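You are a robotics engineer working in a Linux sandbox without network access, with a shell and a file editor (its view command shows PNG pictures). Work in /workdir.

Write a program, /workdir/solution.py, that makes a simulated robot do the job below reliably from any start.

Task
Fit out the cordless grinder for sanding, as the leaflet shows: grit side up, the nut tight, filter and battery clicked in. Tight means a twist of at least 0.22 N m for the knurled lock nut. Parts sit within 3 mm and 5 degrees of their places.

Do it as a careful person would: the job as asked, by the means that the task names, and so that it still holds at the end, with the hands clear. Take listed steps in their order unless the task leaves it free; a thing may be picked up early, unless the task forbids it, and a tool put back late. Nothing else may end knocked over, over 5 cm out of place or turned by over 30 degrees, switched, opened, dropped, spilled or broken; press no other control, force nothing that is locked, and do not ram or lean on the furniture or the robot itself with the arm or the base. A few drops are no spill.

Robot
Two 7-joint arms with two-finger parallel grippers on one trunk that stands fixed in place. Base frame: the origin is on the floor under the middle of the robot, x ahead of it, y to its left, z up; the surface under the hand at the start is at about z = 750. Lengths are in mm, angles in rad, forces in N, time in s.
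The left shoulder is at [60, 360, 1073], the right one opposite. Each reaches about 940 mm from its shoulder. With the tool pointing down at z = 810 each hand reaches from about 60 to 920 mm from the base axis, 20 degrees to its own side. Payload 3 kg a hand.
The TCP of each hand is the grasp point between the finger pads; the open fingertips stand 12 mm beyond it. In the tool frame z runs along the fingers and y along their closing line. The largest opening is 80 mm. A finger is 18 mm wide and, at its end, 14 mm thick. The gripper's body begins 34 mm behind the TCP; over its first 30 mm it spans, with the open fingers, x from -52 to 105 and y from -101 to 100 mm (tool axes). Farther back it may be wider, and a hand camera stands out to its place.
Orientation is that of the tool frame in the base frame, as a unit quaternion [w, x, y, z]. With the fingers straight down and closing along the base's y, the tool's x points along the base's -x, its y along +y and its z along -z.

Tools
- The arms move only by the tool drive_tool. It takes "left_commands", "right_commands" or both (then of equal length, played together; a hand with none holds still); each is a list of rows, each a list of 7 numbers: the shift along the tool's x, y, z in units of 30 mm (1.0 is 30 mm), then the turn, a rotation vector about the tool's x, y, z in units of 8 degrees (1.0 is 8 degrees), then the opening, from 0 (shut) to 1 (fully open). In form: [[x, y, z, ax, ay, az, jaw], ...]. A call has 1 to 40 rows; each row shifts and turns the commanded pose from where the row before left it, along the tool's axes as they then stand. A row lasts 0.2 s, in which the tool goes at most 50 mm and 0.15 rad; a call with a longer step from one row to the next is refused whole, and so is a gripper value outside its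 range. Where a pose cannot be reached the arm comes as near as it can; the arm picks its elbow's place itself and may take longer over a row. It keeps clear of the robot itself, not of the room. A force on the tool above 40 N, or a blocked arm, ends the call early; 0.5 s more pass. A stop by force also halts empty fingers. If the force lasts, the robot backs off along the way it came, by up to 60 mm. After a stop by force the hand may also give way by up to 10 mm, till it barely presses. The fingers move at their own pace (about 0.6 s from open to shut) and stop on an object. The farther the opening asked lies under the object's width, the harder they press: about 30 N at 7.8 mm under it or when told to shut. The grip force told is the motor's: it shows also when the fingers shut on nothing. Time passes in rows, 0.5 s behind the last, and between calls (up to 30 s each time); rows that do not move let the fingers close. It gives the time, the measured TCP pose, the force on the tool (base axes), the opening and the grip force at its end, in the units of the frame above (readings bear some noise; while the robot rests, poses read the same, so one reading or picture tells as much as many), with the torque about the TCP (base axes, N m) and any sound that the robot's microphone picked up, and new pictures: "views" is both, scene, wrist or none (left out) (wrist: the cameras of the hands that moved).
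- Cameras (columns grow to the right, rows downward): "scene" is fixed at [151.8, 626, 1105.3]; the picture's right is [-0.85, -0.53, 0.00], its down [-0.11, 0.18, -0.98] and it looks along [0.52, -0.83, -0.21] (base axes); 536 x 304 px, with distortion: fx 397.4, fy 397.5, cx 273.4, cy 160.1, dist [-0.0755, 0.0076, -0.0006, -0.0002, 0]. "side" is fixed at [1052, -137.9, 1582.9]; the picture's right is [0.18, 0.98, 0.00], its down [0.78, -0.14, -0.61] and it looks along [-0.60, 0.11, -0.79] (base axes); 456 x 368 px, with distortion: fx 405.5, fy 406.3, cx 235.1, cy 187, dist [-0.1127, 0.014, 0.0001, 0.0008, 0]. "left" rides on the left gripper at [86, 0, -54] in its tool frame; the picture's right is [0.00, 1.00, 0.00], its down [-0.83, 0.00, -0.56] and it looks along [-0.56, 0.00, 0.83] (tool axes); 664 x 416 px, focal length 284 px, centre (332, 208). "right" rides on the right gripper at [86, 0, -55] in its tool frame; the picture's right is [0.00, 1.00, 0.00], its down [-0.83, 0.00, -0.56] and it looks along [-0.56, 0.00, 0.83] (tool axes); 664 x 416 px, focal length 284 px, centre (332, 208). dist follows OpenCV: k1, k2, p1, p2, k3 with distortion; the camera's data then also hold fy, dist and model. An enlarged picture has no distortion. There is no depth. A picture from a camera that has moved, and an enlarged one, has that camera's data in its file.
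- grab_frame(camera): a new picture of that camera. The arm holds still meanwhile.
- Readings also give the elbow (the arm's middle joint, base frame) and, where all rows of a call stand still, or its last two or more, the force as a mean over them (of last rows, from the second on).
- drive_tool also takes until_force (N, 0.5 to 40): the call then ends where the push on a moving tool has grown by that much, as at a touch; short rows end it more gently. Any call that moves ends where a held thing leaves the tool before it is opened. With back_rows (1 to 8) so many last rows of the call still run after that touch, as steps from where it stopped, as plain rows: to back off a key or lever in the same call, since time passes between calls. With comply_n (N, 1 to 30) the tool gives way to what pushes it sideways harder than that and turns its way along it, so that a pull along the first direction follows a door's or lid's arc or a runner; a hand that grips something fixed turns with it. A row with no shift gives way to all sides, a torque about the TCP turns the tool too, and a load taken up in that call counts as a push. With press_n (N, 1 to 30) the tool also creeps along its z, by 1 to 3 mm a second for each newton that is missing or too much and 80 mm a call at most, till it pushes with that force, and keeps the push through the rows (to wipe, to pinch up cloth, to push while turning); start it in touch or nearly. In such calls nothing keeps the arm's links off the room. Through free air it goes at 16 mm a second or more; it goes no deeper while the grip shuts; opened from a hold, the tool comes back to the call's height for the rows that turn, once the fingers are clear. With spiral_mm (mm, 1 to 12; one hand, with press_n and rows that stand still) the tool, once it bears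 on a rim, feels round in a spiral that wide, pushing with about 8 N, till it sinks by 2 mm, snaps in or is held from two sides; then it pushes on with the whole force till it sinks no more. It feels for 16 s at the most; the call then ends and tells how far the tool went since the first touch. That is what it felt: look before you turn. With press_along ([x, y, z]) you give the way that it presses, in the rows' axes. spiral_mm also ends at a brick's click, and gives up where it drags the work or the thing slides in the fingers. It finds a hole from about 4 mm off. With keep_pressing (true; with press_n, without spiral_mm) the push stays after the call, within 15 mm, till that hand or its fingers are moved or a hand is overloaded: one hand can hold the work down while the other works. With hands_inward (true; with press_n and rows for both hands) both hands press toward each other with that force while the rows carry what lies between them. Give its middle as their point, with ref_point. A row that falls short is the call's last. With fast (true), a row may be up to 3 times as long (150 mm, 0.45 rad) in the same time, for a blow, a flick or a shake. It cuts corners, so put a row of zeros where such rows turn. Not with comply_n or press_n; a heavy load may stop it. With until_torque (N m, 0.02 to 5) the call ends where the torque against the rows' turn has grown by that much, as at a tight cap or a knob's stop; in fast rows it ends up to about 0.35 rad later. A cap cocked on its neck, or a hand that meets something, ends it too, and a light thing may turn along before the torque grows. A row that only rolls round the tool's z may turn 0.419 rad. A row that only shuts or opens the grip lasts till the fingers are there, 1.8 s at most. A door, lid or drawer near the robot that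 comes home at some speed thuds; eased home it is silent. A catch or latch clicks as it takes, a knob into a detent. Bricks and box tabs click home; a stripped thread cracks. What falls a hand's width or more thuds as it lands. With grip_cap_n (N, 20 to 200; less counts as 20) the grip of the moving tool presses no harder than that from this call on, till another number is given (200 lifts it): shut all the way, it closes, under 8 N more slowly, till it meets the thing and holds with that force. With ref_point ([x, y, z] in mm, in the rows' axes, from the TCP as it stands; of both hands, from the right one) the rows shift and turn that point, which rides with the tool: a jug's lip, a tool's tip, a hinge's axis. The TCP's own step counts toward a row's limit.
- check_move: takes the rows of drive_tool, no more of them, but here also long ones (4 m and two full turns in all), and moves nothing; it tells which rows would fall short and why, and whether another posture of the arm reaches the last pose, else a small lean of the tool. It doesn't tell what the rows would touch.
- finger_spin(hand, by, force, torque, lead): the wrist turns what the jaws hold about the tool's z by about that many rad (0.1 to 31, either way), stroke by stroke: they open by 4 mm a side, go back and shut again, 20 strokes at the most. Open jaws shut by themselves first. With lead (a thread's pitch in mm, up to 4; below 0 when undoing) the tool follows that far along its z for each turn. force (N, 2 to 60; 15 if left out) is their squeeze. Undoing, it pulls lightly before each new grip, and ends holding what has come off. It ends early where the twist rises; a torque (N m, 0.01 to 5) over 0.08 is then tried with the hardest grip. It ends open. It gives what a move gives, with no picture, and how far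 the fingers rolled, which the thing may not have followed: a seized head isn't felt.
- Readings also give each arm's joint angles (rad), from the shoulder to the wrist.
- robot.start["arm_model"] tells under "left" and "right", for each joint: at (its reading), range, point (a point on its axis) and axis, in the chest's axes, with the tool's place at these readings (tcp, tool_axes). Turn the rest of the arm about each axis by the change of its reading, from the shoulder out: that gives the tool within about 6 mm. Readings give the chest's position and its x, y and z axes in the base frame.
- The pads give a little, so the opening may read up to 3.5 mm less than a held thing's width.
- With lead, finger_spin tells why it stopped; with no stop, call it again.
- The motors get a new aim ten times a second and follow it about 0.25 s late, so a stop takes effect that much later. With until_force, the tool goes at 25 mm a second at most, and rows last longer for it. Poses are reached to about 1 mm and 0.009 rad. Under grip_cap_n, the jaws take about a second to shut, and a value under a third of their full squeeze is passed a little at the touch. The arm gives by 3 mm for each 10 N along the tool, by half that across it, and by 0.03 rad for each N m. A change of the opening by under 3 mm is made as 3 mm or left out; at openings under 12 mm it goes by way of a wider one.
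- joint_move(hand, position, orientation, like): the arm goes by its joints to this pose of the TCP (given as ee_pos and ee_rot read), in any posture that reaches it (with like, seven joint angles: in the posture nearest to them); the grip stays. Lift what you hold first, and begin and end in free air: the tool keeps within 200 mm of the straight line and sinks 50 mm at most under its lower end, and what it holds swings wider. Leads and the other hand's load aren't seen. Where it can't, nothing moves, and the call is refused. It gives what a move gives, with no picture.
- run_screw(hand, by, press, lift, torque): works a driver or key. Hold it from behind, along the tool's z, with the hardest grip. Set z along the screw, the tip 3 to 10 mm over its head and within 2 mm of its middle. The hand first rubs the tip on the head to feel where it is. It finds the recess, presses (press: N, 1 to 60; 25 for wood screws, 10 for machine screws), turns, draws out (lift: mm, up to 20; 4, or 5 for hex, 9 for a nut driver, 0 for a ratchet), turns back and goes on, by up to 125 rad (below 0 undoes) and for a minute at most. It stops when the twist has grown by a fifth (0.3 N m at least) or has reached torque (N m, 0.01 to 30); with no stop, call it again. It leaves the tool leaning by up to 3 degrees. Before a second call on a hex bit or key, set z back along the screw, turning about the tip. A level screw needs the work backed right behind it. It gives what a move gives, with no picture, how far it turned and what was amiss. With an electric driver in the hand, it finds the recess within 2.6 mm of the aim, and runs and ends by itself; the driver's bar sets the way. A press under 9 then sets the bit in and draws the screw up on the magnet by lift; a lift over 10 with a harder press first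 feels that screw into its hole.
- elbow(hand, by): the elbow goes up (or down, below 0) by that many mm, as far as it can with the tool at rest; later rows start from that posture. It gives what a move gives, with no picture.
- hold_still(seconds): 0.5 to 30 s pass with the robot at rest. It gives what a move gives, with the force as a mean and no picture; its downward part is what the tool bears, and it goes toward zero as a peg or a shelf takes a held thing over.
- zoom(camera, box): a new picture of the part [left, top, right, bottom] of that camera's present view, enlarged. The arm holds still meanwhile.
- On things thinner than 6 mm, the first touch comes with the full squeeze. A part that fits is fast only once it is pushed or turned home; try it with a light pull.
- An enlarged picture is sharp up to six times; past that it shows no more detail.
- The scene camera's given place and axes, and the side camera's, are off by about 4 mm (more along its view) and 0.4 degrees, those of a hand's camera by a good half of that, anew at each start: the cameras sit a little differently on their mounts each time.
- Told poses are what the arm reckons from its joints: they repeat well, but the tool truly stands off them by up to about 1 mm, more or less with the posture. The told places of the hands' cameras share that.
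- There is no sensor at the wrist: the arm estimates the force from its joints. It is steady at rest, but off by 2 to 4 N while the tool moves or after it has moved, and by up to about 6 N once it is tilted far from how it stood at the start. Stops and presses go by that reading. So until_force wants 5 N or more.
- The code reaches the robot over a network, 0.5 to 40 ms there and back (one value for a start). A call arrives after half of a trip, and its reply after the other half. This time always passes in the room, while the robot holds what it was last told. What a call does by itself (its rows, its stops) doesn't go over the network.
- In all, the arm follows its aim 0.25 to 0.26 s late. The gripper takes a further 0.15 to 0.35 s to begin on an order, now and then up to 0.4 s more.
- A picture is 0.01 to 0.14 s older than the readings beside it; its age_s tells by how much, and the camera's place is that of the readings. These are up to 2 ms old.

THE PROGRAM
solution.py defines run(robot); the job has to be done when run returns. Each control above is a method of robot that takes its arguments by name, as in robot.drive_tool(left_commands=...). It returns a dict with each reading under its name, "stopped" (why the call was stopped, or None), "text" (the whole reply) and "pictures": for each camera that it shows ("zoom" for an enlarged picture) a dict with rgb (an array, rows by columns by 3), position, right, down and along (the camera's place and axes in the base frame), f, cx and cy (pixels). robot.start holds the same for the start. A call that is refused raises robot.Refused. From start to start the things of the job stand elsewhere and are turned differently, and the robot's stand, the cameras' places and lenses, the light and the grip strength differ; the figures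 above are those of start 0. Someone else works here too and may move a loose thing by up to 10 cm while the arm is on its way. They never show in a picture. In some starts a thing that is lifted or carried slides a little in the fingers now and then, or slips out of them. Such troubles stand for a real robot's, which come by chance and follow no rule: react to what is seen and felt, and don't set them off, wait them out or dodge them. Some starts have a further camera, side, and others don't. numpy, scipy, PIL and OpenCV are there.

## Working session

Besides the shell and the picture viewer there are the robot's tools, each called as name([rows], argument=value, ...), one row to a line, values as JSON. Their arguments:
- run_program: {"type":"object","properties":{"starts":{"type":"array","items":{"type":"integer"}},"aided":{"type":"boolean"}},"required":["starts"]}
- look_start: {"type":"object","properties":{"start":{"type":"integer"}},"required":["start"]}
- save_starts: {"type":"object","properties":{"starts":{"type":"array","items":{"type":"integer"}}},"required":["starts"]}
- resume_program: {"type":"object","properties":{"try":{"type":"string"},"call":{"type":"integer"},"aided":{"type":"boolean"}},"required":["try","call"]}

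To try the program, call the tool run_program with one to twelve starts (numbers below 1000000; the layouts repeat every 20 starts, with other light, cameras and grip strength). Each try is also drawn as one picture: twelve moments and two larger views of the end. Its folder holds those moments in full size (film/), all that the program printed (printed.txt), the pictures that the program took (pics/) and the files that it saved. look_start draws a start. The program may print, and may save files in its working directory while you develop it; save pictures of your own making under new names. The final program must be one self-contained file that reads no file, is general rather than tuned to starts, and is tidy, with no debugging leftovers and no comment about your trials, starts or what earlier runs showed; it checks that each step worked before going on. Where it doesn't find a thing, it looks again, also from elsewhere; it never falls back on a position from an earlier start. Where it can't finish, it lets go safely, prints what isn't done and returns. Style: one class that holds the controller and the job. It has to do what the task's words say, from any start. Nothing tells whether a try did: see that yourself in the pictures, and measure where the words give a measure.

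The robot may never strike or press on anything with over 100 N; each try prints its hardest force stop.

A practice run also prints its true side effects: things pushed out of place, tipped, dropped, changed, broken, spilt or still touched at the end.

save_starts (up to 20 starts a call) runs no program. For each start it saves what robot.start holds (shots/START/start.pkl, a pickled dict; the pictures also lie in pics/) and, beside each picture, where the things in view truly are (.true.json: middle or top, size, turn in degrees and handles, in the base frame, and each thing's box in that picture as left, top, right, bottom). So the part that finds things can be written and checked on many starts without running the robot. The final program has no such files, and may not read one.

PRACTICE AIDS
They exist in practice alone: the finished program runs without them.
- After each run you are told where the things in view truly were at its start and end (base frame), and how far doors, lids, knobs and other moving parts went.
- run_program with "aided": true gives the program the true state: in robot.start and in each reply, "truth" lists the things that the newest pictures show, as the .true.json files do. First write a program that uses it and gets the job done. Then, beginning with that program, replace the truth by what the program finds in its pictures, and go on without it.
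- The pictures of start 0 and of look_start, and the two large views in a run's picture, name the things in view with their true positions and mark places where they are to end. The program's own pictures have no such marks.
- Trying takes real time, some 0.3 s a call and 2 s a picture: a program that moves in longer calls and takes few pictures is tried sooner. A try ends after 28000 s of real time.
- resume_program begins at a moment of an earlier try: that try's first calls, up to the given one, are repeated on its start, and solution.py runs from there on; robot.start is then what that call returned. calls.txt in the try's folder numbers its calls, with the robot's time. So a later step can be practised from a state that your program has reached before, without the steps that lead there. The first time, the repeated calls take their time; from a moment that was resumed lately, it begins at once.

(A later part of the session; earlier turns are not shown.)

```bash
cd /workdir && ls && ls src tools dev runs && wc -l src/* && cat src/a_geom.py src/b_models.py
```

```text
dev
pics
runs
shots
solution.py
src
start0
tools
dev:
base.py
e1.py
e2.py
e3.py
e4.py
e5.py
m_a.py
m_b.py
m_c.py
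m_collect.py
m_d.py
m_e.py
m_f.py
m_survey.py
wrap.py

runs:
002_start0
004_start13
005_start0
006_start13
007_start12
008_start0
008_start1
008_start2
008_start3
008_start4
008_start5
008_start6
008_start7
008_start8
008_start9
009_start10
009_start11
009_start12
009_start13
009_start14
009_start15
009_start16
009_start17
009_start18
009_start19
010_start0
010_start14
011_start13
012_start13
013_start13
014_start13
015_start13
016_start13
017_start13
018_start13
019_start13
020_start13
021_start13
022_start13

src:
a_geom.py
b_models.py
c_vision.py
d_plan.py
e_job.py

tools:
build.sh
core.py
ed.py
fake.py
grid.py
lg.sh
measure.py
mont.py
ortho.py
t_find.py
t_kit.py
t_mount.py
t_spots.py
truth.py
  216 src/a_geom.py
  145 src/b_models.py
  301 src/c_vision.py
   63 src/d_plan.py
  555 src/e_job.py
 1280 total
"""Fit out a cordless grinder for sanding: guard, flange, pad, disc, nut, filter, battery.

Things are small solid models.  Their edges are fitted to the pictures of the hand
cameras to find them, and their volumes are used to plan grips that touch nothing else.
Poses are 4 x 4 matrices; lengths are in mm and angles in degrees.
"""
import itertools
from types import SimpleNamespace as Record

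import cv2
import numpy as np
from scipy.spatial.transform import Rotation

# ---------------------------------------------------------------- poses

X, Y, Z = np.eye(3)


def unit(v):
    return v / np.maximum(np.linalg.norm(v, axis=-1, keepdims=True), 1e-9)


def frame(origin=(0, 0, 0), axes=np.eye(3)):
    pose = np.eye(4)
    pose[:3, :3], pose[:3, 3] = axes, origin
    return pose


def turn(axis, degrees):
    return frame(axes=Rotation.from_rotvec(np.radians(degrees) * np.asarray(axis)).as_matrix())


def inverse(pose):
    return frame(-pose[:3, 3] @ pose[:3, :3], pose[:3, :3].T)


def apply(pose, points):
    return np.asarray(points, float) @ pose[:3, :3].T + pose[:3, 3]


def about(point, motion):
    """The motion with its turn taken about the point."""
    return frame(point) @ motion @ frame(-np.asarray(point, float))


def rotvec(pose):
    return Rotation.from_matrix(pose[:3, :3]).as_rotvec(degrees=True)


def angle(a, b):
    return float(np.degrees(np.arccos(np.clip(unit(a) @ unit(b), -1, 1))))


def swing(a, b):
    """The shortest turn that takes direction a to direction b."""
    return turn(unit(np.cross(a, b) + 1e-8 * np.cross(a, (1, 2, 3))), angle(a, b))


def gap(a, b):
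    """Distance and angle between two poses."""
    return np.linalg.norm(a[:3, 3] - b[:3, 3]), np.linalg.norm(rotvec(inverse(a) @ b))


def blend(a, b, share):
    return frame(share * (b[:3, 3] - a[:3, 3])) @ a @ turn(rotvec(inverse(a) @ b), share)


def subdivide(poses, step, turn_step):
    """The poses after the first, with more in between where a step would be too long."""
    path = []
    for a, b in zip(poses, poses[1:]):
        way, sweep = gap(a, b)
        count = max(1, int(np.ceil(max(way / step, sweep / turn_step))))
        path += [blend(a, b, (i + 1) / count) for i in range(count)]
    return path


# ---------------------------------------------------------------- solids

def box(x, y, z, bevel=0.0, drawn=True):
    """A box; a single number stands for a span to both sides.  Only drawn solids have edges."""
    spans = np.array([(-s, s) if np.isscalar(s) else s for s in (x, y, z)], float)
    half = (spans[:, 1] - spans[:, 0]) / 2
    return Record(centre=spans.mean(1), half=half, radii=None, bevel=bevel, drawn=drawn)


def ring(radii, z, at=(0, 0), arc=180, bevel=0.0, drawn=True):
    """An upright cylinder or tube that spans arc degrees to both sides of +y."""
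    inner, outer = (-radii, radii) if np.isscalar(radii) else radii
    return Record(centre=np.array([*at, np.mean(z)]), radii=(inner, outer), arc=np.radians(arc),
                  half=np.array([outer, outer, (z[1] - z[0]) / 2]), bevel=bevel, drawn=drawn)


def mirrored(solid, axis=0):
    twin = Record(**vars(solid))
    twin.centre = solid.centre * np.where(np.arange(3) == axis, -1, 1)
    return [solid, twin]


def distance(solid, points):
    """Signed distance of points from a solid."""
    x, y, z = (points[..., i] - solid.centre[i] for i in range(3))
    if solid.radii is None:
        a, b = np.abs(x) - solid.half[0], np.abs(y) - solid.half[1]
    else:
        radius = np.hypot(x, y)
        a, b = np.maximum(solid.radii[0] - radius, radius - solid.radii[1]), -99.0
        if solid.arc < 3.1:
            b = radius * np.sin(np.clip(np.abs(np.arctan2(x, y)) - solid.arc, -1.57, 1.57))
    a, b, c = a + solid.bevel, b + solid.bevel, np.abs(z) - solid.half[2] + solid.bevel
    outside = np.sqrt(np.maximum(a, 0) ** 2 + np.maximum(b, 0) ** 2 + np.maximum(c, 0) ** 2)
    return outside + np.minimum(np.maximum(np.maximum(a, b), c), 0) - solid.bevel


def hidden(solids, eye, points):
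    """Which points the solids hide from the eye."""
    length = np.linalg.norm(eye - points, axis=1)
    rays = (eye - points) / length[:, None] + 1e-9
    result = np.zeros(len(points), bool)
    for solid in solids:
        offset = points - solid.centre
        nearest = offset - np.minimum((offset * rays).sum(1), 0)[:, None] * rays
        pick = np.flatnonzero(~result & ((nearest ** 2).sum(1) < solid.half @ solid.half))
        if not len(pick):
            continue
        o, d = offset[pick], rays[pick]
        axes = (0, 1, 2) if solid.radii is None else (2,)
        cuts = [(side * solid.half[i] - o[:, i]) / d[:, i] for i in axes for side in (-1, 1)]
        for radius in solid.radii or ():
            a, b = (d[:, :2] ** 2).sum(1), (o[:, :2] * d[:, :2]).sum(1)
            root = np.sqrt(np.maximum(b * b - a * ((o[:, :2] ** 2).sum(1) - radius ** 2), 0))
            cuts += [(-b - root) / a, (-b + root) / a]
        cuts = np.sort(np.clip(cuts, 0, length[pick]), axis=0)
        between = points[pick] + (cuts[1:] + cuts[:-1])[..., None] / 2 * d
        result[pick] = (distance(solid, between) < -0.25).any(0)
    return result


def spread(low, high, spacing):
    """Evenly spaced values inside a span."""
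    count = max(1, int(round((high - low) / spacing)))
    return low + (np.arange(count) + 0.5) * (high - low) / count


def edge_samples(solid, spacing):
    """Rows of: a point on an edge, the normals of the two faces there, the edge's radius."""
    rows, half = [], solid.half
    if solid.radii is None:
        for i, s, t in itertools.product(range(3), (-1, 1), (-1, 1)):
            along, one, two = np.roll(np.eye(3), -i, axis=0) * [[1], [s], [t]]
            reach = half[i] - solid.bevel
            if reach > 1:
                rows += [(a * along + half * (one + two), one, two)
                         for a in spread(-reach, reach, max(spacing, reach / 25))]
    else:
        for radius, side in zip(solid.radii, (-1, 1)):
            for a in spread(-solid.arc, solid.arc, min(spacing / radius, 0.4)) if radius > 0 else ():
                out = np.array([np.sin(a), np.cos(a), 0])
                rows += [(radius * out + s * half[2] * Z, side * out, s * Z) for s in (-1, 1)]
        for end in (-1, 1) if solid.arc < 3.1 else ():
            out = np.array([end * np.sin(solid.arc), np.cos(solid.arc), 0])
            face = end * np.cross(out, Z)
            for radius, s in zip(solid.radii, (-1, 1)):
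                rows += [(radius * out + z * Z, face, s * out) for z in spread(-half[2], half[2], spacing)]
                rows += [(r * out + s * half[2] * Z, face, s * Z) for r in spread(*solid.radii, spacing)]
    return np.array([[*(solid.centre + p), *one, *two, solid.bevel] for p, one, two in rows])


def surface_samples(solid, spacing):
    """Points all over a solid's surface."""
    def steps(low, high, size):
        return np.linspace(low, high, int(np.ceil((high - low) / size)) + 1)
    if solid.radii is None:
        grid = np.stack(np.meshgrid(*[steps(-h, h, spacing) for h in solid.half]), -1).reshape(-1, 3)
        grid = grid[(np.abs(grid) > solid.half - 1e-6).any(1)]
        core = np.clip(grid, solid.bevel - solid.half, solid.half - solid.bevel)
        return solid.centre + core + solid.bevel * unit(grid - core)
    points = solid.centre + np.array([
        (r * np.sin(a), r * np.cos(a), z) for r in steps(max(solid.radii[0], 1), solid.radii[1], spacing)
        for a in steps(-solid.arc, solid.arc, spacing / r) for z in steps(-solid.half[2], solid.half[2], spacing)])
    return points[distance(solid, points) > -0.01]


def shape(solids, spacing=2.5, rough=0.5, by_rim=False, **traits):
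    """A thing made of solids, whose true edges lie within rough of the model's."""
    drawn = [solid for solid in solids if solid.drawn]
    skin = np.vstack([surface_samples(s, max(6.0, s.half.max() / 10)) for s in solids])
    barrels = [[*(s.centre + z * Z), side * s.radii[1]] for s in drawn if s.radii and s.arc > 3.1 for side in (-1, 1)
               for z in spread(s.bevel - s.half[2], s.half[2] - s.bevel, min(spacing, 2))]
    return Record(solids=solids, skin=skin, middle=(skin.min(0) + skin.max(0)) / 2, rough=rough, by_rim=by_rim,
                  edges=np.vstack([edge_samples(s, spacing) for s in drawn]),
                  barrels=np.reshape(barrels, (-1, 4)), **traits)


def outline(edges, eye):
    """For the edges that face the eye: point, outward normal across the view, whether on the rim."""
    point, one, two, bevel = edges[:, :3], edges[:, 3:6], edges[:, 6:9], edges[:, 9:]
    sight = unit(eye - point)
    first, second = (one * sight).sum(1) > 0, (two * sight).sum(1) > 0
    across, rim = np.cross(np.cross(one, two), sight), first ^ second
    keep = (rim | (first & (bevel[:, 0] < 3))) & (np.linalg.norm(across, axis=1) > 0.3)
    across = unit(across) * np.where((across * (one + two)).sum(1) < 0, -1, 1)[:, None]
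    point = point + bevel * (np.where(rim[:, None], across, unit(one + two)) - one - two)
    return point[keep], across[keep], rim[keep]


def barrel_outline(barrels, eye):
    """The same for the sides of upright cylinders, from rows of a point on the axis and a signed radius."""
    sight, radius = (eye - barrels[:, :3]) * (1, 1, 0), np.abs(barrels[:, 3:])
    toward = np.minimum(radius / (np.linalg.norm(sight, axis=1, keepdims=True) + 1e-9), 1)
    across = toward * unit(sight) + np.sign(barrels[:, 3:]) * np.sqrt(1 - toward ** 2) * np.cross(Z, unit(sight))
    point = barrels[:, :3] + radius * across
    keep = (toward[:, 0] < 1) & (np.abs(unit(eye - point)[:, 2]) < 0.9)
    return point[keep], across[keep], keep[keep]


# ---------------------------------------------------------------- the things of the job

def tint(hue, saturation, value=(0.08, 9)):
    """A test for pixels of a colour, on white-balanced HSV."""
    def test(hsv):
        h, s, v = np.moveaxis(hsv, -1, 0)
        return (((h - hue[0]) % 360 <= hue[1] - hue[0]) & (s >= saturation[0]) & (s <= saturation[1])
                & (v >= value[0]) & (v <= value[1]))
    return test


def grey(value):
    green, plain = tint((75, 175), (0.065, 1), (0.2, 9)), tint((0, 360), (0, 0.33), value)
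    return lambda hsv: plain(hsv) & ~green(hsv)


# The kit's frame: on the board's top under the spindle, y along the grinder to its battery, z up.
BENCH_Z = 750
BOARD = box((-130, 360), (-205, 395), (-18, 0), 0.5)
DISC_POST, PAD_POST = np.array([110, 45, 36]), np.array([110, 180, 28])
SPINDLE_TOP, POST_RADIUS, RIM_RADIUS = 119, 12.9, 49.9
RIM_DEPTH = 13  # how far the fingers reach over the rim of the pad and of the disc
SPINDLE = shape([ring(4.1, (112, SPINDLE_TOP)), ring(4.8, (80, 116), bevel=0.5)], spacing=0.8, rough=0.3)
KIT = shape([
    BOARD, *SPINDLE.solids, ring(20, (70, 84), bevel=2.5), ring(29, (66, 71.7), bevel=1),
    box(3.5, (-25, -19), (70, 82), 0.7),                                             # key
    ring(31, (12, 66), bevel=5, drawn=False), box(27, (0, 56), (14, 69), 9, drawn=False),
    box(27.9, (38, 200), (14, 70), 9), box(7.1, (81, 119), (69, 70.3)),              # body, label
    box((-33, -27), (80, 108), (34, 52), drawn=False),                               # switch
    box(17.7, (123, 127), (68, 72.7), 1.5), box(17.7, (173, 177), (68, 72.7), 1.5),  # filter's ribs
    box(29, (189.8, 200.2), (11, 72), 2), box(28.9, (198, 250), (10, 16), 1),        # battery's seat
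    *mirrored(box((15.6, 26), (199, 207), (16, 68), 0.8)),
    *mirrored(box((29.6, 44), (-4, 29.6), (0, 44), 0.5)),                            # cradle
    *mirrored(box((29.6, 44), (175, 199), (0, 44), 0.5)),
    box(20, (-46, -32.8), (0, 52), 0.5), box(24, (250.8, 262), (0, 15), 0.5),
    ring(POST_RADIUS, (0, 36), DISC_POST[:2]), ring(4, (36, 43), DISC_POST[:2], drawn=False),
    ring(POST_RADIUS, (0, 28), PAD_POST[:2]), ring(4, (28, 36), PAD_POST[:2], drawn=False),
    box((83, 127), (340, 360), (0, 7.5), 0.5),                                       # guard's rest
], spacing=4)
PURPLE = tint((262, 345), (0.11, 1), (0.15, 9))
PURPLE_MIDDLE = np.array([0, 110, 60])
LEAFLET = shape([box((0, 120), 210, (0, 328))], spacing=50)
LEAFLET_POSE = frame((163, 95, 2)) @ turn(Y, 35)

# Edges of a finger as its hand's camera sees them; y counts from the face of the pad.
FINGER_EDGES = np.array([
    [(8.75, 9.6, -4.5), (8.75, 9.6, 8.5)], [(8.75, 14.55, -4.5), (8.75, 14.55, 8.5)],
    [(8.2, 0.5, 10.45), (8.2, 13.5, 10.45)], [(-8.75, 0.5, -5.3), (-8.75, 7.5, -5.3)],
    [(8, 8.45, -5.3), (-8, 8.45, -5.3)], [(8.75, 16.3, -6), (8.75, 25, -19)],
    [(-8.75, 0, -4.8), (-8.75, 0, 1)]])


def finger_solids(opening, margin=0.0):
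    """The two fingers in the tool frame."""
    side = opening / 2
    return [*mirrored(box(8.8 + margin, (side - margin, side + 14.6 + margin), (-5.5 - margin, 12 + margin)), 1),
            *mirrored(box(10 + margin, (side + 8, side + 21 + margin), (-15, -5)), 1),
            *mirrored(box(10.5 + margin, (side + 12, side + 26.5 + margin), (-36, -14)), 1)]


# The rest of the hand: body, wrist, counterweight, camera and its bracket.
HAND = Record(solids=[
    box(21, 101, (-95, -34), 5), box(28, 99, (-160, -85), 8), ring(34, (-112, -80)), ring(46, (-190, -108)),
    box((-52, -21), 17, (-83, -46)), box((68, 105), 15, (-84, -46), 8), box((21, 70), 7, (-98, -64))])
HAND_SKIN = np.vstack([surface_samples(solid, 6 if solid.centre[2] > -70 else 14) for solid in HAND.solids])
FINGER_SKIN = np.vstack([surface_samples(solid, 5) for solid in finger_solids(0.01)])
CAMERA = frame((86, 0, -54.5), np.column_stack([Y, (-0.827, 0, -0.562), (-0.562, 0, 0.827)]))
DOWN, LEVEL = turn(Y, 180), frame(axes=np.column_stack([Y, Z, X]))
TIP, HEEL = 12.3, -5.3  # where a finger's pad ends and begins along the tool's z


def finger_skin(opening):
    return FINGER_SKIN + np.sign(FINGER_SKIN) * Y * opening / 2


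def grips(point, yaws, tilts, width, cost=0.0, fitting_tilt=45):
    """Grips in a part's frame whose fingertips reach down to a point, tilted about the closing line.

    Those tilted by more than fitting_tilt only serve to set the part down for another grip.
    """
    found = []
    for yaw, tilt in itertools.product(yaws, tilts):
        share = np.clip(tilt / 45, -1, 1)
        rise = 8.8 * (1 - abs(share)) * abs(np.sin(np.radians(tilt)))
        pose = frame(point + rise * Z) @ turn(Z, yaw) @ DOWN @ turn(Y, tilt) @ frame((8.8 * share, 0, -TIP))
        found.append(Record(pose=pose, width=width, cost=cost + abs(tilt) / 10, fits=abs(tilt) <= fitting_tilt))
    return found


def rim_grip(part, lift, slope, play=0.0):
    """A grip on the -x rim of a flat round part, in the frame of its post's top.

    The lower finger has tipped the part by lift about the post's far edge, the fingers
    point down by slope, and the upper one stands off the part by play.
    """
    skew = np.radians(slope - lift)
    width = RIM_DEPTH * np.tan(skew) + (part.thickness + play) / np.cos(skew)
    rim = apply(about(POST_RADIUS * X, turn(Y, lift)), (-RIM_RADIUS, 0, part.underside))
    return Record(pose=frame(rim) @ turn(Y, slope) @ LEVEL @ frame((0, width / 2, RIM_DEPTH - TIP)), width=width)


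# rests: how a part lies on a flat top; leans: how it may tip over the board's edge;
# period: the turn about its z after which it looks the same (0 for round parts);
# seat: its place in the kit's frame; entry: how far above that it first meets the grinder.
FLAT = [np.eye(4)]
ANY_FACE = [turn(X, a) for a in (0, 90, 180, 270)] + [turn(Y, 90), turn(Y, -90)]
ALL_ROUND, TILTS = range(0, 360, 15), range(-45, 46, 15)
ORANGE = tint((15, 36), (0.42, 1), (0.15, 9))
GUARD = shape(
    [ring((20.5, 23.9), (0, 9.8), arc=166.7), ring((23.8, 54.1), (8, 9.5), arc=90),
     ring((54.1, 56), (8, 33.6), arc=90)],
    name="guard", colour=grey((0, 0.78)), rests=FLAT + [turn(X, -13)], leans=(12, 24), period=360,
    seat=frame((0, 0, 72)), entry=12,
    grips=[grip for yaw in range(-60, 61, 20) for grip in
           grips(apply(turn(Z, yaw), (0, 55, 14)), (yaw, yaw + 180), (-20, 0, 20), 4, abs(yaw) / 40)])
FLANGE = shape(
    [ring((5.2, 15), (-4.5, 4.5), bevel=0.8)], 1.5,
    name="flange", colour=tint((39, 66), (0.15, 1)), rests=FLAT, leans=(40, 52, 64, 76), period=0,
    seat=frame((0, 0, 88.5)), entry=35, grips=grips(-3.3 * Z, ALL_ROUND, TILTS, 30, fitting_tilt=0))
PAD = shape(
    [ring((5.2, RIM_RADIUS), (10, 14), bevel=0.8), ring((5.2, 20), (0, 10.5), drawn=False)],
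    name="backing pad", colour=grey((0, 0.95)), rests=FLAT, leans=(12, 24), period=0,
    seat=frame((0, 0, 93)), entry=26, by_rim=True, underside=10, thickness=4)
DISC = shape(
    [ring((5.6, RIM_RADIUS), (0, 1.5))],
    name="fibre disc", colour=tint((-10, 24), (0.15, 0.8)), rests=FLAT, leans=(12, 24), period=0,
    seat=frame((0, 0, 107)), entry=12, by_rim=True, underside=0, thickness=1.5)
NUT = shape(
    [ring((5.3, 17.4), (-6, 6), bevel=0.3)], 1.5, rough=1.1,
    name="lock nut", colour=grey((0.1, 9)), rests=FLAT, leans=(30, 42, 54, 66), period=0,
    seat=frame((0, 0, 114.5)), entry=10.5, grips=grips(-4.3 * Z, ALL_ROUND, TILTS, 36, fitting_tilt=0))
FILTER = shape(
    [box(32, 22, (34.5, 36.5), 0.5), *mirrored(box((29.7, 32), 22, (0, 36), 0.5)), box(4, 15, (35, 49), 1.2)],
    name="filter", colour=ORANGE, rests=ANY_FACE, leans=(20,), period=180,
    seat=frame((0, 150, 38.2)), entry=32, grips=grips(37.7 * Z, (-90, 90), TILTS, 8, fitting_tilt=30))
BATTERY = shape(
    [box(28, 21, 38, 1.5), box(15, (-27, -18), (-38, 14), 1.5), box(13, (20, 21.2), (17, 31))],
    name="battery", colour=grey((0, 0.78)), rests=ANY_FACE, leans=(11, 22), period=360,
    button=np.array([(x, 21.6, z) for x in (-9, 0, 9) for z in (21, 24, 27)]),
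    seat=frame((0, 229, 54)), entry=56,
    grips=(grips(10 * Z, (-90, 90), range(-75, 76, 15), 56, fitting_tilt=0)
           + grips(15.5 * Z, (0, 180), range(-75, 76, 15), 43, 2, fitting_tilt=-1)))
PARTS = [GUARD, FLANGE, PAD, DISC, NUT, FILTER, BATTERY]
```

```bash
cd /workdir && cat src/c_vision.py src/d_plan.py
```

```text
# ---------------------------------------------------------------- pictures

def make_view(picture, tool, opening, offset=np.eye(4), mount=np.eye(4), white=200.0):
    """A picture with its camera; offset and mount are how far the arm and the camera stand off their told poses."""
    told = frame(picture["position"], np.column_stack([picture[k] for k in ("right", "down", "along")]))
    camera = offset @ told @ mount
    rgb = np.asarray(picture["rgb"], np.float32)
    tone = cv2.GaussianBlur(np.sqrt(rgb + 10), (0, 0), 0.8)
    hsv = cv2.cvtColor(cv2.GaussianBlur(rgb / np.float32(white), (0, 0), 1.2), cv2.COLOR_RGB2HSV)
    return Record(rgb=rgb, tone=tone, hsv=hsv, camera=camera, eye=camera[:3, 3], f=picture["f"],
                  centre=np.array([picture["cx"], picture["cy"]]) - 0.5, size=np.array(rgb.shape[1::-1]),
                  grain=max(0.05, np.percentile(np.linalg.norm(np.diff(tone, axis=1), axis=2), 40)),
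                  tool=tool, opening=opening)


def project(view, points):
    """Pixels of points, and the mm that one pixel spans there."""
    local = (points - view.eye) @ view.camera[:3, :3]
    scale = np.maximum(local[..., 2], 1.0) / view.f
    return local[..., :2] / scale[..., None] + view.centre, scale


def in_sight(view, points, things):
    """Which points lie in the picture with no finger and none of the (shape, pose) things before them."""
    pixels, _ = project(view, points)
    seen = ((pixels > 4) & (pixels < view.size - 5)).all(1)
    for solids, pose in [(finger_solids(view.opening, 1.0), view.tool)] + [(s.solids, p) for s, p in things]:
        back = inverse(pose)
        seen[seen] = ~hidden(solids, apply(back, view.eye), apply(back, points[seen]))
    return seen


def sample(image, pixels):
    grid = pixels.astype(np.float32).reshape(len(pixels), -1, 2)
    values = cv2.remap(image, grid, None, cv2.INTER_LINEAR, borderMode=cv2.BORDER_REPLICATE)
    return values.reshape(pixels.shape[:-1] + image.shape[2:])


def picture_normals(view, across):
    """Normals in the picture of the edges whose planes of sight have these normals."""
    return unit((across @ view.camera[:3, :3])[..., :2])


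def match_edges(view, points, across, reach):
    """For each model edge point, the plane of sight of the picture's edge within reach, and its strength."""
    pixels, scale = project(view, points)
    normal = picture_normals(view, across)
    span = np.maximum(reach / scale, 2.0)
    step = 0.5 if span.max() < 12 else 1.0
    steps = step * np.arange(-int(span.max() / step) - 3, int(span.max() / step) + 4)
    line = pixels[:, None] + steps[:, None] * normal[:, None]
    along = (normal[:, ::-1] * (1, -1))[:, None]
    profile = np.mean([sample(view.tone, line + k * along) for k in (-2.4, -1.2, 0, 1.2, 2.4)], 0)
    slope = np.linalg.norm(np.gradient(profile, step, axis=1), axis=2) / view.grain
    before, here, after = slope[:, :-2], slope[:, 1:-1], slope[:, 2:]
    off = steps[1:-1] / span[:, None]
    merit = (here >= before) * (here > after) * (np.abs(off) < 1) * here / (here + 6) * np.exp(-off ** 2)
    pick = np.arange(len(points)), merit.argmax(1)
    bend = np.minimum(before[pick] - 2 * here[pick] + after[pick], -1e-6)
    shift = steps[1:-1][pick[1]] + step * np.clip(0.5 * (before[pick] - after[pick]) / bend, -0.5, 0.5)
    place = ((pixels - view.centre) * normal).sum(1) + shift
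    planes = unit(np.column_stack([normal, -place / view.f])) @ view.camera[:3, :3].T
    return planes, np.clip((here[pick] - slope.min(1) - 0.8) / 2.5, 0, 1) * (merit[pick] > 0), scale


def visible_edges(thing, pose, view, others):
    eye = apply(inverse(pose), view.eye)
    points, across, rim = map(np.concatenate, zip(outline(thing.edges, eye), barrel_outline(thing.barrels, eye)))
    points, across = apply(pose, points), across @ pose[:3, :3].T
    seen = in_sight(view, points, [(thing, pose)] + others)
    return points[seen], across[seen], rim[seen]


def fit(thing, pose, views, others, slack, reaches=(4, 2.5, 1.5, 1, 0.7), edges=visible_edges, axes=np.eye(3)):
    """Refine a pose so that the thing's edges lie on those in the views.

    slack is how far the pose is expected to be off: along the three axes and about them.
    Gives the pose, the share of the visible edges that were met, and how many were visible.
    """
    both = np.kron(np.eye(2), axes)
    firmness = both / np.r_[slack[:3], np.radians(slack[3:])] ** 2 @ both.T
    moved = np.zeros(6)
    for reach in reaches:
        found = []
        for view in views:
            points, across, rim = edges(thing, pose, view, others)
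            if len(points):
                planes, strength, scale = match_edges(view, points, across, reach)
                found.append((apply(inverse(pose), points), planes, planes @ view.eye,
                              strength, scale, np.where(rim, 1.0, 0.4)))
        if not found:
            return Record(pose=pose, support=0.0, count=0)
        points, planes, levels, strength, scale, worth = map(np.concatenate, zip(*found))
        for _ in range(4):
            middle, placed = apply(pose, thing.middle), apply(pose, points)
            miss = (placed * planes).sum(1) - levels
            weight = strength * worth / (0.2 + 2 * scale ** 2)
            weight /= (1 + (miss / np.maximum(reach / 2.5, scale)) ** 2) ** 2
            slope = np.hstack([planes, np.cross(placed - middle, planes)])
            step = -np.linalg.solve(slope.T * weight @ slope + firmness, slope.T * weight @ miss + firmness @ moved)
            pose = frame(step[:3]) @ about(middle, turn(step[3:], np.degrees(1))) @ pose
            moved += step
    met = np.sqrt(strength) * np.exp(-(miss / (thing.rough + scale)) ** 2)
    return Record(pose=pose, support=float(met @ worth / worth.sum()), count=len(met))


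def edge_distances(view):
    """For each of eight edge directions, how many pixels each pixel lies from such an edge."""
    if not hasattr(view, "distances"):
        dx, dy = (cv2.Sobel(view.tone, -1, *order) / (8 * view.grain) for order in ((1, 0), (0, 1)))
        xx, xy, yy = (cv2.GaussianBlur((a * b).sum(2), (0, 0), 0.6) for a, b in ((dx, dx), (dx, dy), (dy, dy)))
        direction = np.arctan2(2 * xy, xx - yy) / 2
        strength = 20 * np.sqrt(np.hypot(xx - yy, 2 * xy))
        strength = np.maximum(strength - cv2.medianBlur(np.uint8(np.minimum(strength, 255)), 11), 0)
        edges = cv2.Canny((strength * np.cos(direction)).astype(np.int16),
                          (strength * np.sin(direction)).astype(np.int16), 20, 50, L2gradient=True) > 0
        view.distances = np.array([
            cv2.distanceTransform(np.uint8(~(edges & (np.cos(2 * direction - k * np.pi / 4) > 0.7))), cv2.DIST_L2, 3)
            for k in range(8)])
        view.distances[:, [0, -1]] = view.distances[:, :, [0, -1]] = 99
    return view.distances


def edge_scores(view, edges, shifts, tolerance, most=90):
    """How well the model's edges lie on the picture's for each shift of them, from 0 to 1."""
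    points, across, rim = (column[::len(column) // most + 1] for column in edges)
    if not len(points):
        return np.zeros(len(shifts))
    normal = picture_normals(view, across)
    kind = np.round(np.arctan2(normal[:, 1], normal[:, 0]) * 8 / np.pi).astype(int) % 8
    pixels, scale = project(view, points + shifts[:, None])
    column, row = np.moveaxis(np.clip(pixels + 0.5, 0, view.size - 1).astype(int), -1, 0)
    miss = np.minimum(edge_distances(view)[kind, row, column], 99) * scale
    worth = np.where(rim, 1.0, 0.5)
    return np.exp(-(miss / (tolerance + 0.5 * scale)) ** 2) @ worth / worth.sum()


def grid(reach, step, height=0):
    """Shifts on a square grid, on several levels if a height is given."""
    side, levels = np.arange(-reach, reach + 0.01, step), np.arange(-height, height + 0.01, step)
    return np.stack(np.meshgrid(side, side, levels), -1).reshape(-1, 3)


def finger_edges(_thing, pose, view, _others):
    ends = FINGER_EDGES + view.opening / 2 * Y
    ends = apply(pose, np.vstack([ends, ends * (1, -1, 1)]))
    points = np.vstack([np.linspace(a, b, 16) for a, b in ends])
    across = unit(np.cross(np.repeat(ends[:, 1] - ends[:, 0], 16, axis=0), view.eye - points))
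    return points, across, np.ones(len(points), bool)


def find_mount(view):
    """How far a hand's camera stands off its told pose, from where it sees the open fingers."""
    shifts = grid(8, 0.8, 8) @ view.tool[:3, :3].T
    scores = edge_scores(view, finger_edges(None, view.tool, view, None), shifts, 0.6)
    found = fit(Record(middle=np.zeros(3), rough=0.5), frame(shifts[scores.argmax()]) @ view.tool, [view], None,
                (3, 3, 3, 0.2, 0.2, 0.2), (1.2, 0.8, 0.6), finger_edges)
    return inverse(view.camera) @ view.tool @ inverse(found.pose) @ view.camera, found.support


def white_of(view):
    """The colour that the pale bench has in this view."""
    pixels = view.rgb[::3, ::3].reshape(-1, 3)
    low, high = np.percentile(pixels.min(1), (88, 98))
    return np.median(pixels[(pixels.min(1) >= low) & (pixels.min(1) <= high)], axis=0)


def colour_share(colour, points, views, others):
    """The share of the points in sight that show the colour, or None if none is in sight."""
    hits = []
    for view in views:
        column, row = project(view, points[in_sight(view, points, others)])[0].round().astype(int).T
        hits += list(colour(view.hsv[row, column]))
    return float(np.mean(hits)) if hits else None


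def contrast(thing, pose, view, others):
    """How much the thing's colour differs from that around it."""
    points, across, rim = visible_edges(thing, pose, view, others)
    inside = apply(pose, thing.skin)
    inside, around = inside[in_sight(view, inside, others)], (points + 4 * across)[rim]
    if not (len(inside) and len(around)):
        return 0.0
    inside, around = (sample(view.tone, project(view, group)[0]) for group in (inside, around))
    return np.median(np.linalg.norm(around - np.median(inside, axis=0), axis=1))


def share_in_sight(thing, pose, view, others):
    return in_sight(view, apply(pose, thing.skin), others).mean()


def rate(thing, found, views, others):
    """Add to a fit its merit: edges met, in the right colours."""
    found.merit = found.support * min(1.0, found.count / 30)
    edge_on = thing.by_rim and angle(views[0].eye - found.pose[:3, 3], found.pose[:3, 2]) > 80
    if hasattr(thing, "colour") and not edge_on:
        share = colour_share(thing.colour, apply(found.pose, thing.skin), views, others) or 0
        found.merit *= min(1.0, 0.3 + 1.4 * share)
        found.merit *= min(1.0, 0.5 + 0.8 * contrast(thing, found.pose, views[0], others))
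    if hasattr(thing, "button"):
        facing = [v for v in views if angle(v.eye - found.pose[:3, 3], found.pose[:3, 1]) < 72]
        share = colour_share(ORANGE, apply(found.pose, thing.button), facing, others)
        found.merit *= 1.0 if share is None else 0.75 + 0.3 * share
    return found


def best_pose(thing, guesses, views, others, slack, tolerance, tries=6, axes=np.eye(3)):
    """Score (pose, shifts) guesses coarsely, refine the most promising ones and give the best."""
    stride = len(thing.edges) // 250 * 2 + 1
    sparse = Record(edges=thing.edges[::stride], barrels=thing.barrels[::stride], solids=thing.solids)
    ranked = []
    for pose, shifts in guesses:
        scores = sum(edge_scores(view, visible_edges(sparse, pose, view, []), shifts, tolerance) for view in views)
        for _ in range(3):
            peak = shifts[scores.argmax()]
            ranked.append((scores.max(), frame(peak) @ pose))
            scores[np.abs(shifts - peak).max(1) < 1.5 * tolerance] = 0
    ranked.sort(key=lambda entry: -entry[0])
    reaches = np.geomspace(1.6 * tolerance, 0.7, 6)
    fits = [fit(thing, pose, views, others, slack, reaches, axes=axes) for _, pose in ranked[:tries]]
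    return best(rate(thing, found, views, others) for found in fits)


def best(fits):
    return max(fits, key=lambda found: found.merit)


def polish(thing, found, views, others, slack, axes=np.eye(3)):
    """Try for a clearly better fit from poses that are turned a little either way."""
    for axis, degrees in 2 * list(itertools.product(axes.T[:3 if thing.period else 2], (-8, 8))):
        turned = about(apply(found.pose, thing.middle), turn(axis, degrees)) @ found.pose
        other = fit(thing, turned, views, others, slack, (5, 4, 3, 2, 1.5, 1, 0.7), axes=axes)
        if rate(thing, other, views, others).merit > found.merit + 0.03:
            found = other
    return found


def find_kit(views):
    """The kit's pose, searched about the largest purple patch."""
    patches = []
    for view in views:
        mask = cv2.morphologyEx(np.uint8(PURPLE(view.hsv)), cv2.MORPH_OPEN, np.ones((3, 3)))
        _, _, stats, middles = cv2.connectedComponentsWithStats(cv2.dilate(mask, np.ones((7, 7))))
        for area, pixel in zip(stats[1:, 4], middles[1:]):
            ray = view.camera[:3, :3] @ np.r_[(pixel - view.centre) / view.f, 1]
            patches.append((area, view.eye + ray * (BENCH_Z + 18 + PURPLE_MIDDLE[2] - view.eye[2]) / ray[2]))
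    if not patches:
        return Record(merit=0.0)
    place = max(patches, key=lambda patch: patch[0])[1]
    guesses = [(frame(place) @ turn(Z, yaw) @ frame(-PURPLE_MIDDLE), grid(48, 4, 4)) for yaw in range(0, 360, 4)]
    return best_pose(KIT, guesses, views, [], (10, 10, 10, 0.05, 0.05, 5), 4, tries=3)


def resting_guesses(thing, kit, spot, reach, step):
    """The ways in which a part can lie on the board or the bench near a spot of the kit's frame."""
    beyond = np.abs(spot[:2] - BOARD.centre[:2]) - BOARD.half[:2]
    outward = np.eye(3)[beyond.argmax()] * np.sign(spot - BOARD.centre)
    leans = (0,) + (thing.leans if abs(beyond.max()) < reach + np.ptp(thing.skin, axis=0).max() / 2 else ())
    yaws = range(0, 360, 15) if thing.period else (0,)
    skin = thing.skin[::len(thing.skin) // 300 * 2 + 1]
    for rest, yaw, lean in itertools.product(thing.rests, yaws, leans):
        pose = frame(spot * (1, 1, 0)) @ turn(np.cross(Z, outward), lean) @ turn(Z, yaw) @ rest @ frame(-thing.middle)
        points, shifts = apply(pose, skin), grid(reach, step)
        bearing = points if lean else spot[None]
        on_board = (np.abs(bearing[:, :2] + shifts[:, None, :2] - BOARD.centre[:2]) < BOARD.half[:2]).all(2)
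        shifts[:, 2] = (np.where(on_board, 0, -18) - points[:, 2]).max(1)
        yield kit @ pose, shifts @ kit[:3, :3].T


def likely_spots(thing, kit, view, others, most):
    """Spots of the kit's frame where the view shows the part's colour on nothing that is known."""
    cell, size = 4, np.ptp(thing.skin, axis=0)
    cells = np.stack(np.meshgrid(np.arange(-290, 230, cell), np.arange(-270, 550, cell), 0.0), -1)[:, :, 0]
    cells[..., 2] = size.min() / 2 - 18 * (distance(BOARD, cells) > 1)
    points = apply(kit, cells.reshape(-1, 3))
    shown = in_sight(view, points, others)
    column, row = project(view, points[shown])[0].round().astype(int).T
    near_edges = (edge_distances(view)[:, row, column] < 0.6 * size.max()).mean(0)
    plan = np.uint8(15 * sample(view.tone, project(view, apply(kit, cells))[0]))
    ground = cv2.medianBlur(plan, int(1.3 * size.max() / cell) * 2 + 1)
    chance = np.minimum(np.linalg.norm(np.float32(plan) - ground, axis=2) / 20, 1).ravel() ** 2 * shown
    chance[shown] *= thing.colour(view.hsv[row, column]) * near_edges ** 2
    chance = cv2.GaussianBlur(chance.reshape(cells.shape[:2]), (0, 0), size.max() / 4.5 / cell)
    chance /= 1 + (np.maximum(distance(BOARD, cells * (1, 1, 0)), 0) / 160) ** 2
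    spots = []
    while len(spots) < most and chance.max() > 0.05:
        spots.append(cells.reshape(-1, 3)[chance.argmax()])
        chance[np.abs(cells - spots[-1])[..., :2].max(-1) < 34] = 0
    return spots


def find_resting(thing, kit, spot, views, others, reach, tries=4):
    """The best pose of a part that lies within reach of a spot."""
    step = 2 if np.ptp(thing.skin) < 50 else 4
    guesses = resting_guesses(thing, kit, spot, reach, step)
    found = best_pose(thing, guesses, views, others, (5, 5, 1.5, 1, 1, 10), 0.75 * step, tries)
    if room(apply(found.pose, thing.skin), others) < -4 or share_in_sight(thing, found.pose, views[0], others) < 0.6:
        found.merit *= 0.5
    return found


# ---------------------------------------------------------------- room and reach

SIDES = {"left": 1, "right": -1}
REST_JOINTS = [0.0, -0.6, 0.0, 2.4, 0.0, 1.3, 0.0]
# The bench, and the room that the hand leaves to other people's things beside the board.
BENCH = Record(solids=[box((-500, 450), (-300, 1200), (-60, -18)), box((-130, 300), (532, 1200), (-18, 86)),
                       box((-110, 300), (660, 1200), (-18, 270))])
# Where to look for loose parts, and where on the board one may be set down.
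LOOKOUTS = [(20, 370, 0), (-20, -90, 0), (-60, 120, 0)]
SPARE_PLACES = [(-92, y, 0) for y in range(40, 350, 60)] + [
    (-30, 325, 0), (30, 325, 0), (90, 280, 0), (60, 260, 0), (-60, -160, 0), (0, -160, 0)]
SURE, LIKELY = 0.82, 0.6   # merits of a fit: enough to find a part, enough to confirm a known one
STAND_OFF = 45             # how far behind a grip the hand stops to look
SPARE = 14                 # how much wider than a part the fingers open about it
FEELERS = [(0, 0, 0)] + [apply(turn(Z, 137.5 * k), 0.55 * np.sqrt(k) * X) for k in range(1, 12)]


def room(points, things, limit=25.0):
    """The least distance from the points to the (shape, pose) things, up to a limit."""
    for thing, pose in things:
        local = apply(inverse(pose), points)
        low, high = local.min(0), local.max(0)
        for solid in thing.solids:
            reach = solid.half + max(limit, 0)
            if (low < solid.centre + reach).all() and (high > solid.centre - reach).all():
                near = local[local[:, 2] < solid.centre[2] + reach[2]]
                limit = min(limit, distance(solid, near).min())
    return limit


def arm_posture(hand, tool):
    """Roughly where the wrist's joints and the elbow stand for a tool pose, and the wrist's angles."""
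    shoulder = np.array([60, 360 * SIDES[hand], 1073])
    along, wrist = tool[:3, 2], apply(tool, (0, 0, -207))
    joint = wrist
    for _ in range(3):
        span, line = np.linalg.norm(joint - shoulder), unit(joint - shoulder)
        ahead = np.clip((span ** 2 + 327 ** 2 - 393 ** 2) / (2 * span), -326, 326)
        elbow = shoulder + ahead * line + np.sqrt(327 ** 2 - ahead ** 2) * unit(Z - line[2] * line)
        back = unit(np.cross(along, np.cross(elbow - wrist, along)))
        joint = wrist + 88 * back
    roll = SIDES[hand] * np.degrees(np.arctan2(back @ tool[:3, 1], back @ tool[:3, 0]))
    return Record(span=np.linalg.norm(joint - shoulder), roll=(roll + 225) % 360 - 225,
                  bend=np.degrees(np.arctan2((elbow - joint) @ back, (joint - elbow) @ along)),
                  links=np.array([wrist, wrist - 35 * along, joint, joint + 65 * np.cross(along, back),
                                  0.7 * joint + 0.3 * elbow, 0.35 * joint + 0.65 * elbow, elbow]))


def strain(hand, tool):
    """How awkward a tool pose is for an arm; infinite where it is out of reach."""
    arm = arm_posture(hand, tool)
    if not (250 < arm.span < 712 and -195 < arm.roll < 105 and -15 < arm.bend < 165):
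        return np.inf
    return (max(0, arm.span - 660) / 10 + max(0, 25 - arm.bend) / 5
            + max(0, abs(arm.roll + 45) - 120) / 10 + abs(arm.roll) / 200)


def aim(target, way, lean, yaw):
    """The tool pose whose camera looks at a point from this far, leaning from straight down toward yaw."""
    upright = turn(Z, yaw) @ turn(Y, 34 - lean) @ DOWN
    return frame(target - apply(upright @ CAMERA, way * Z)) @ upright
```

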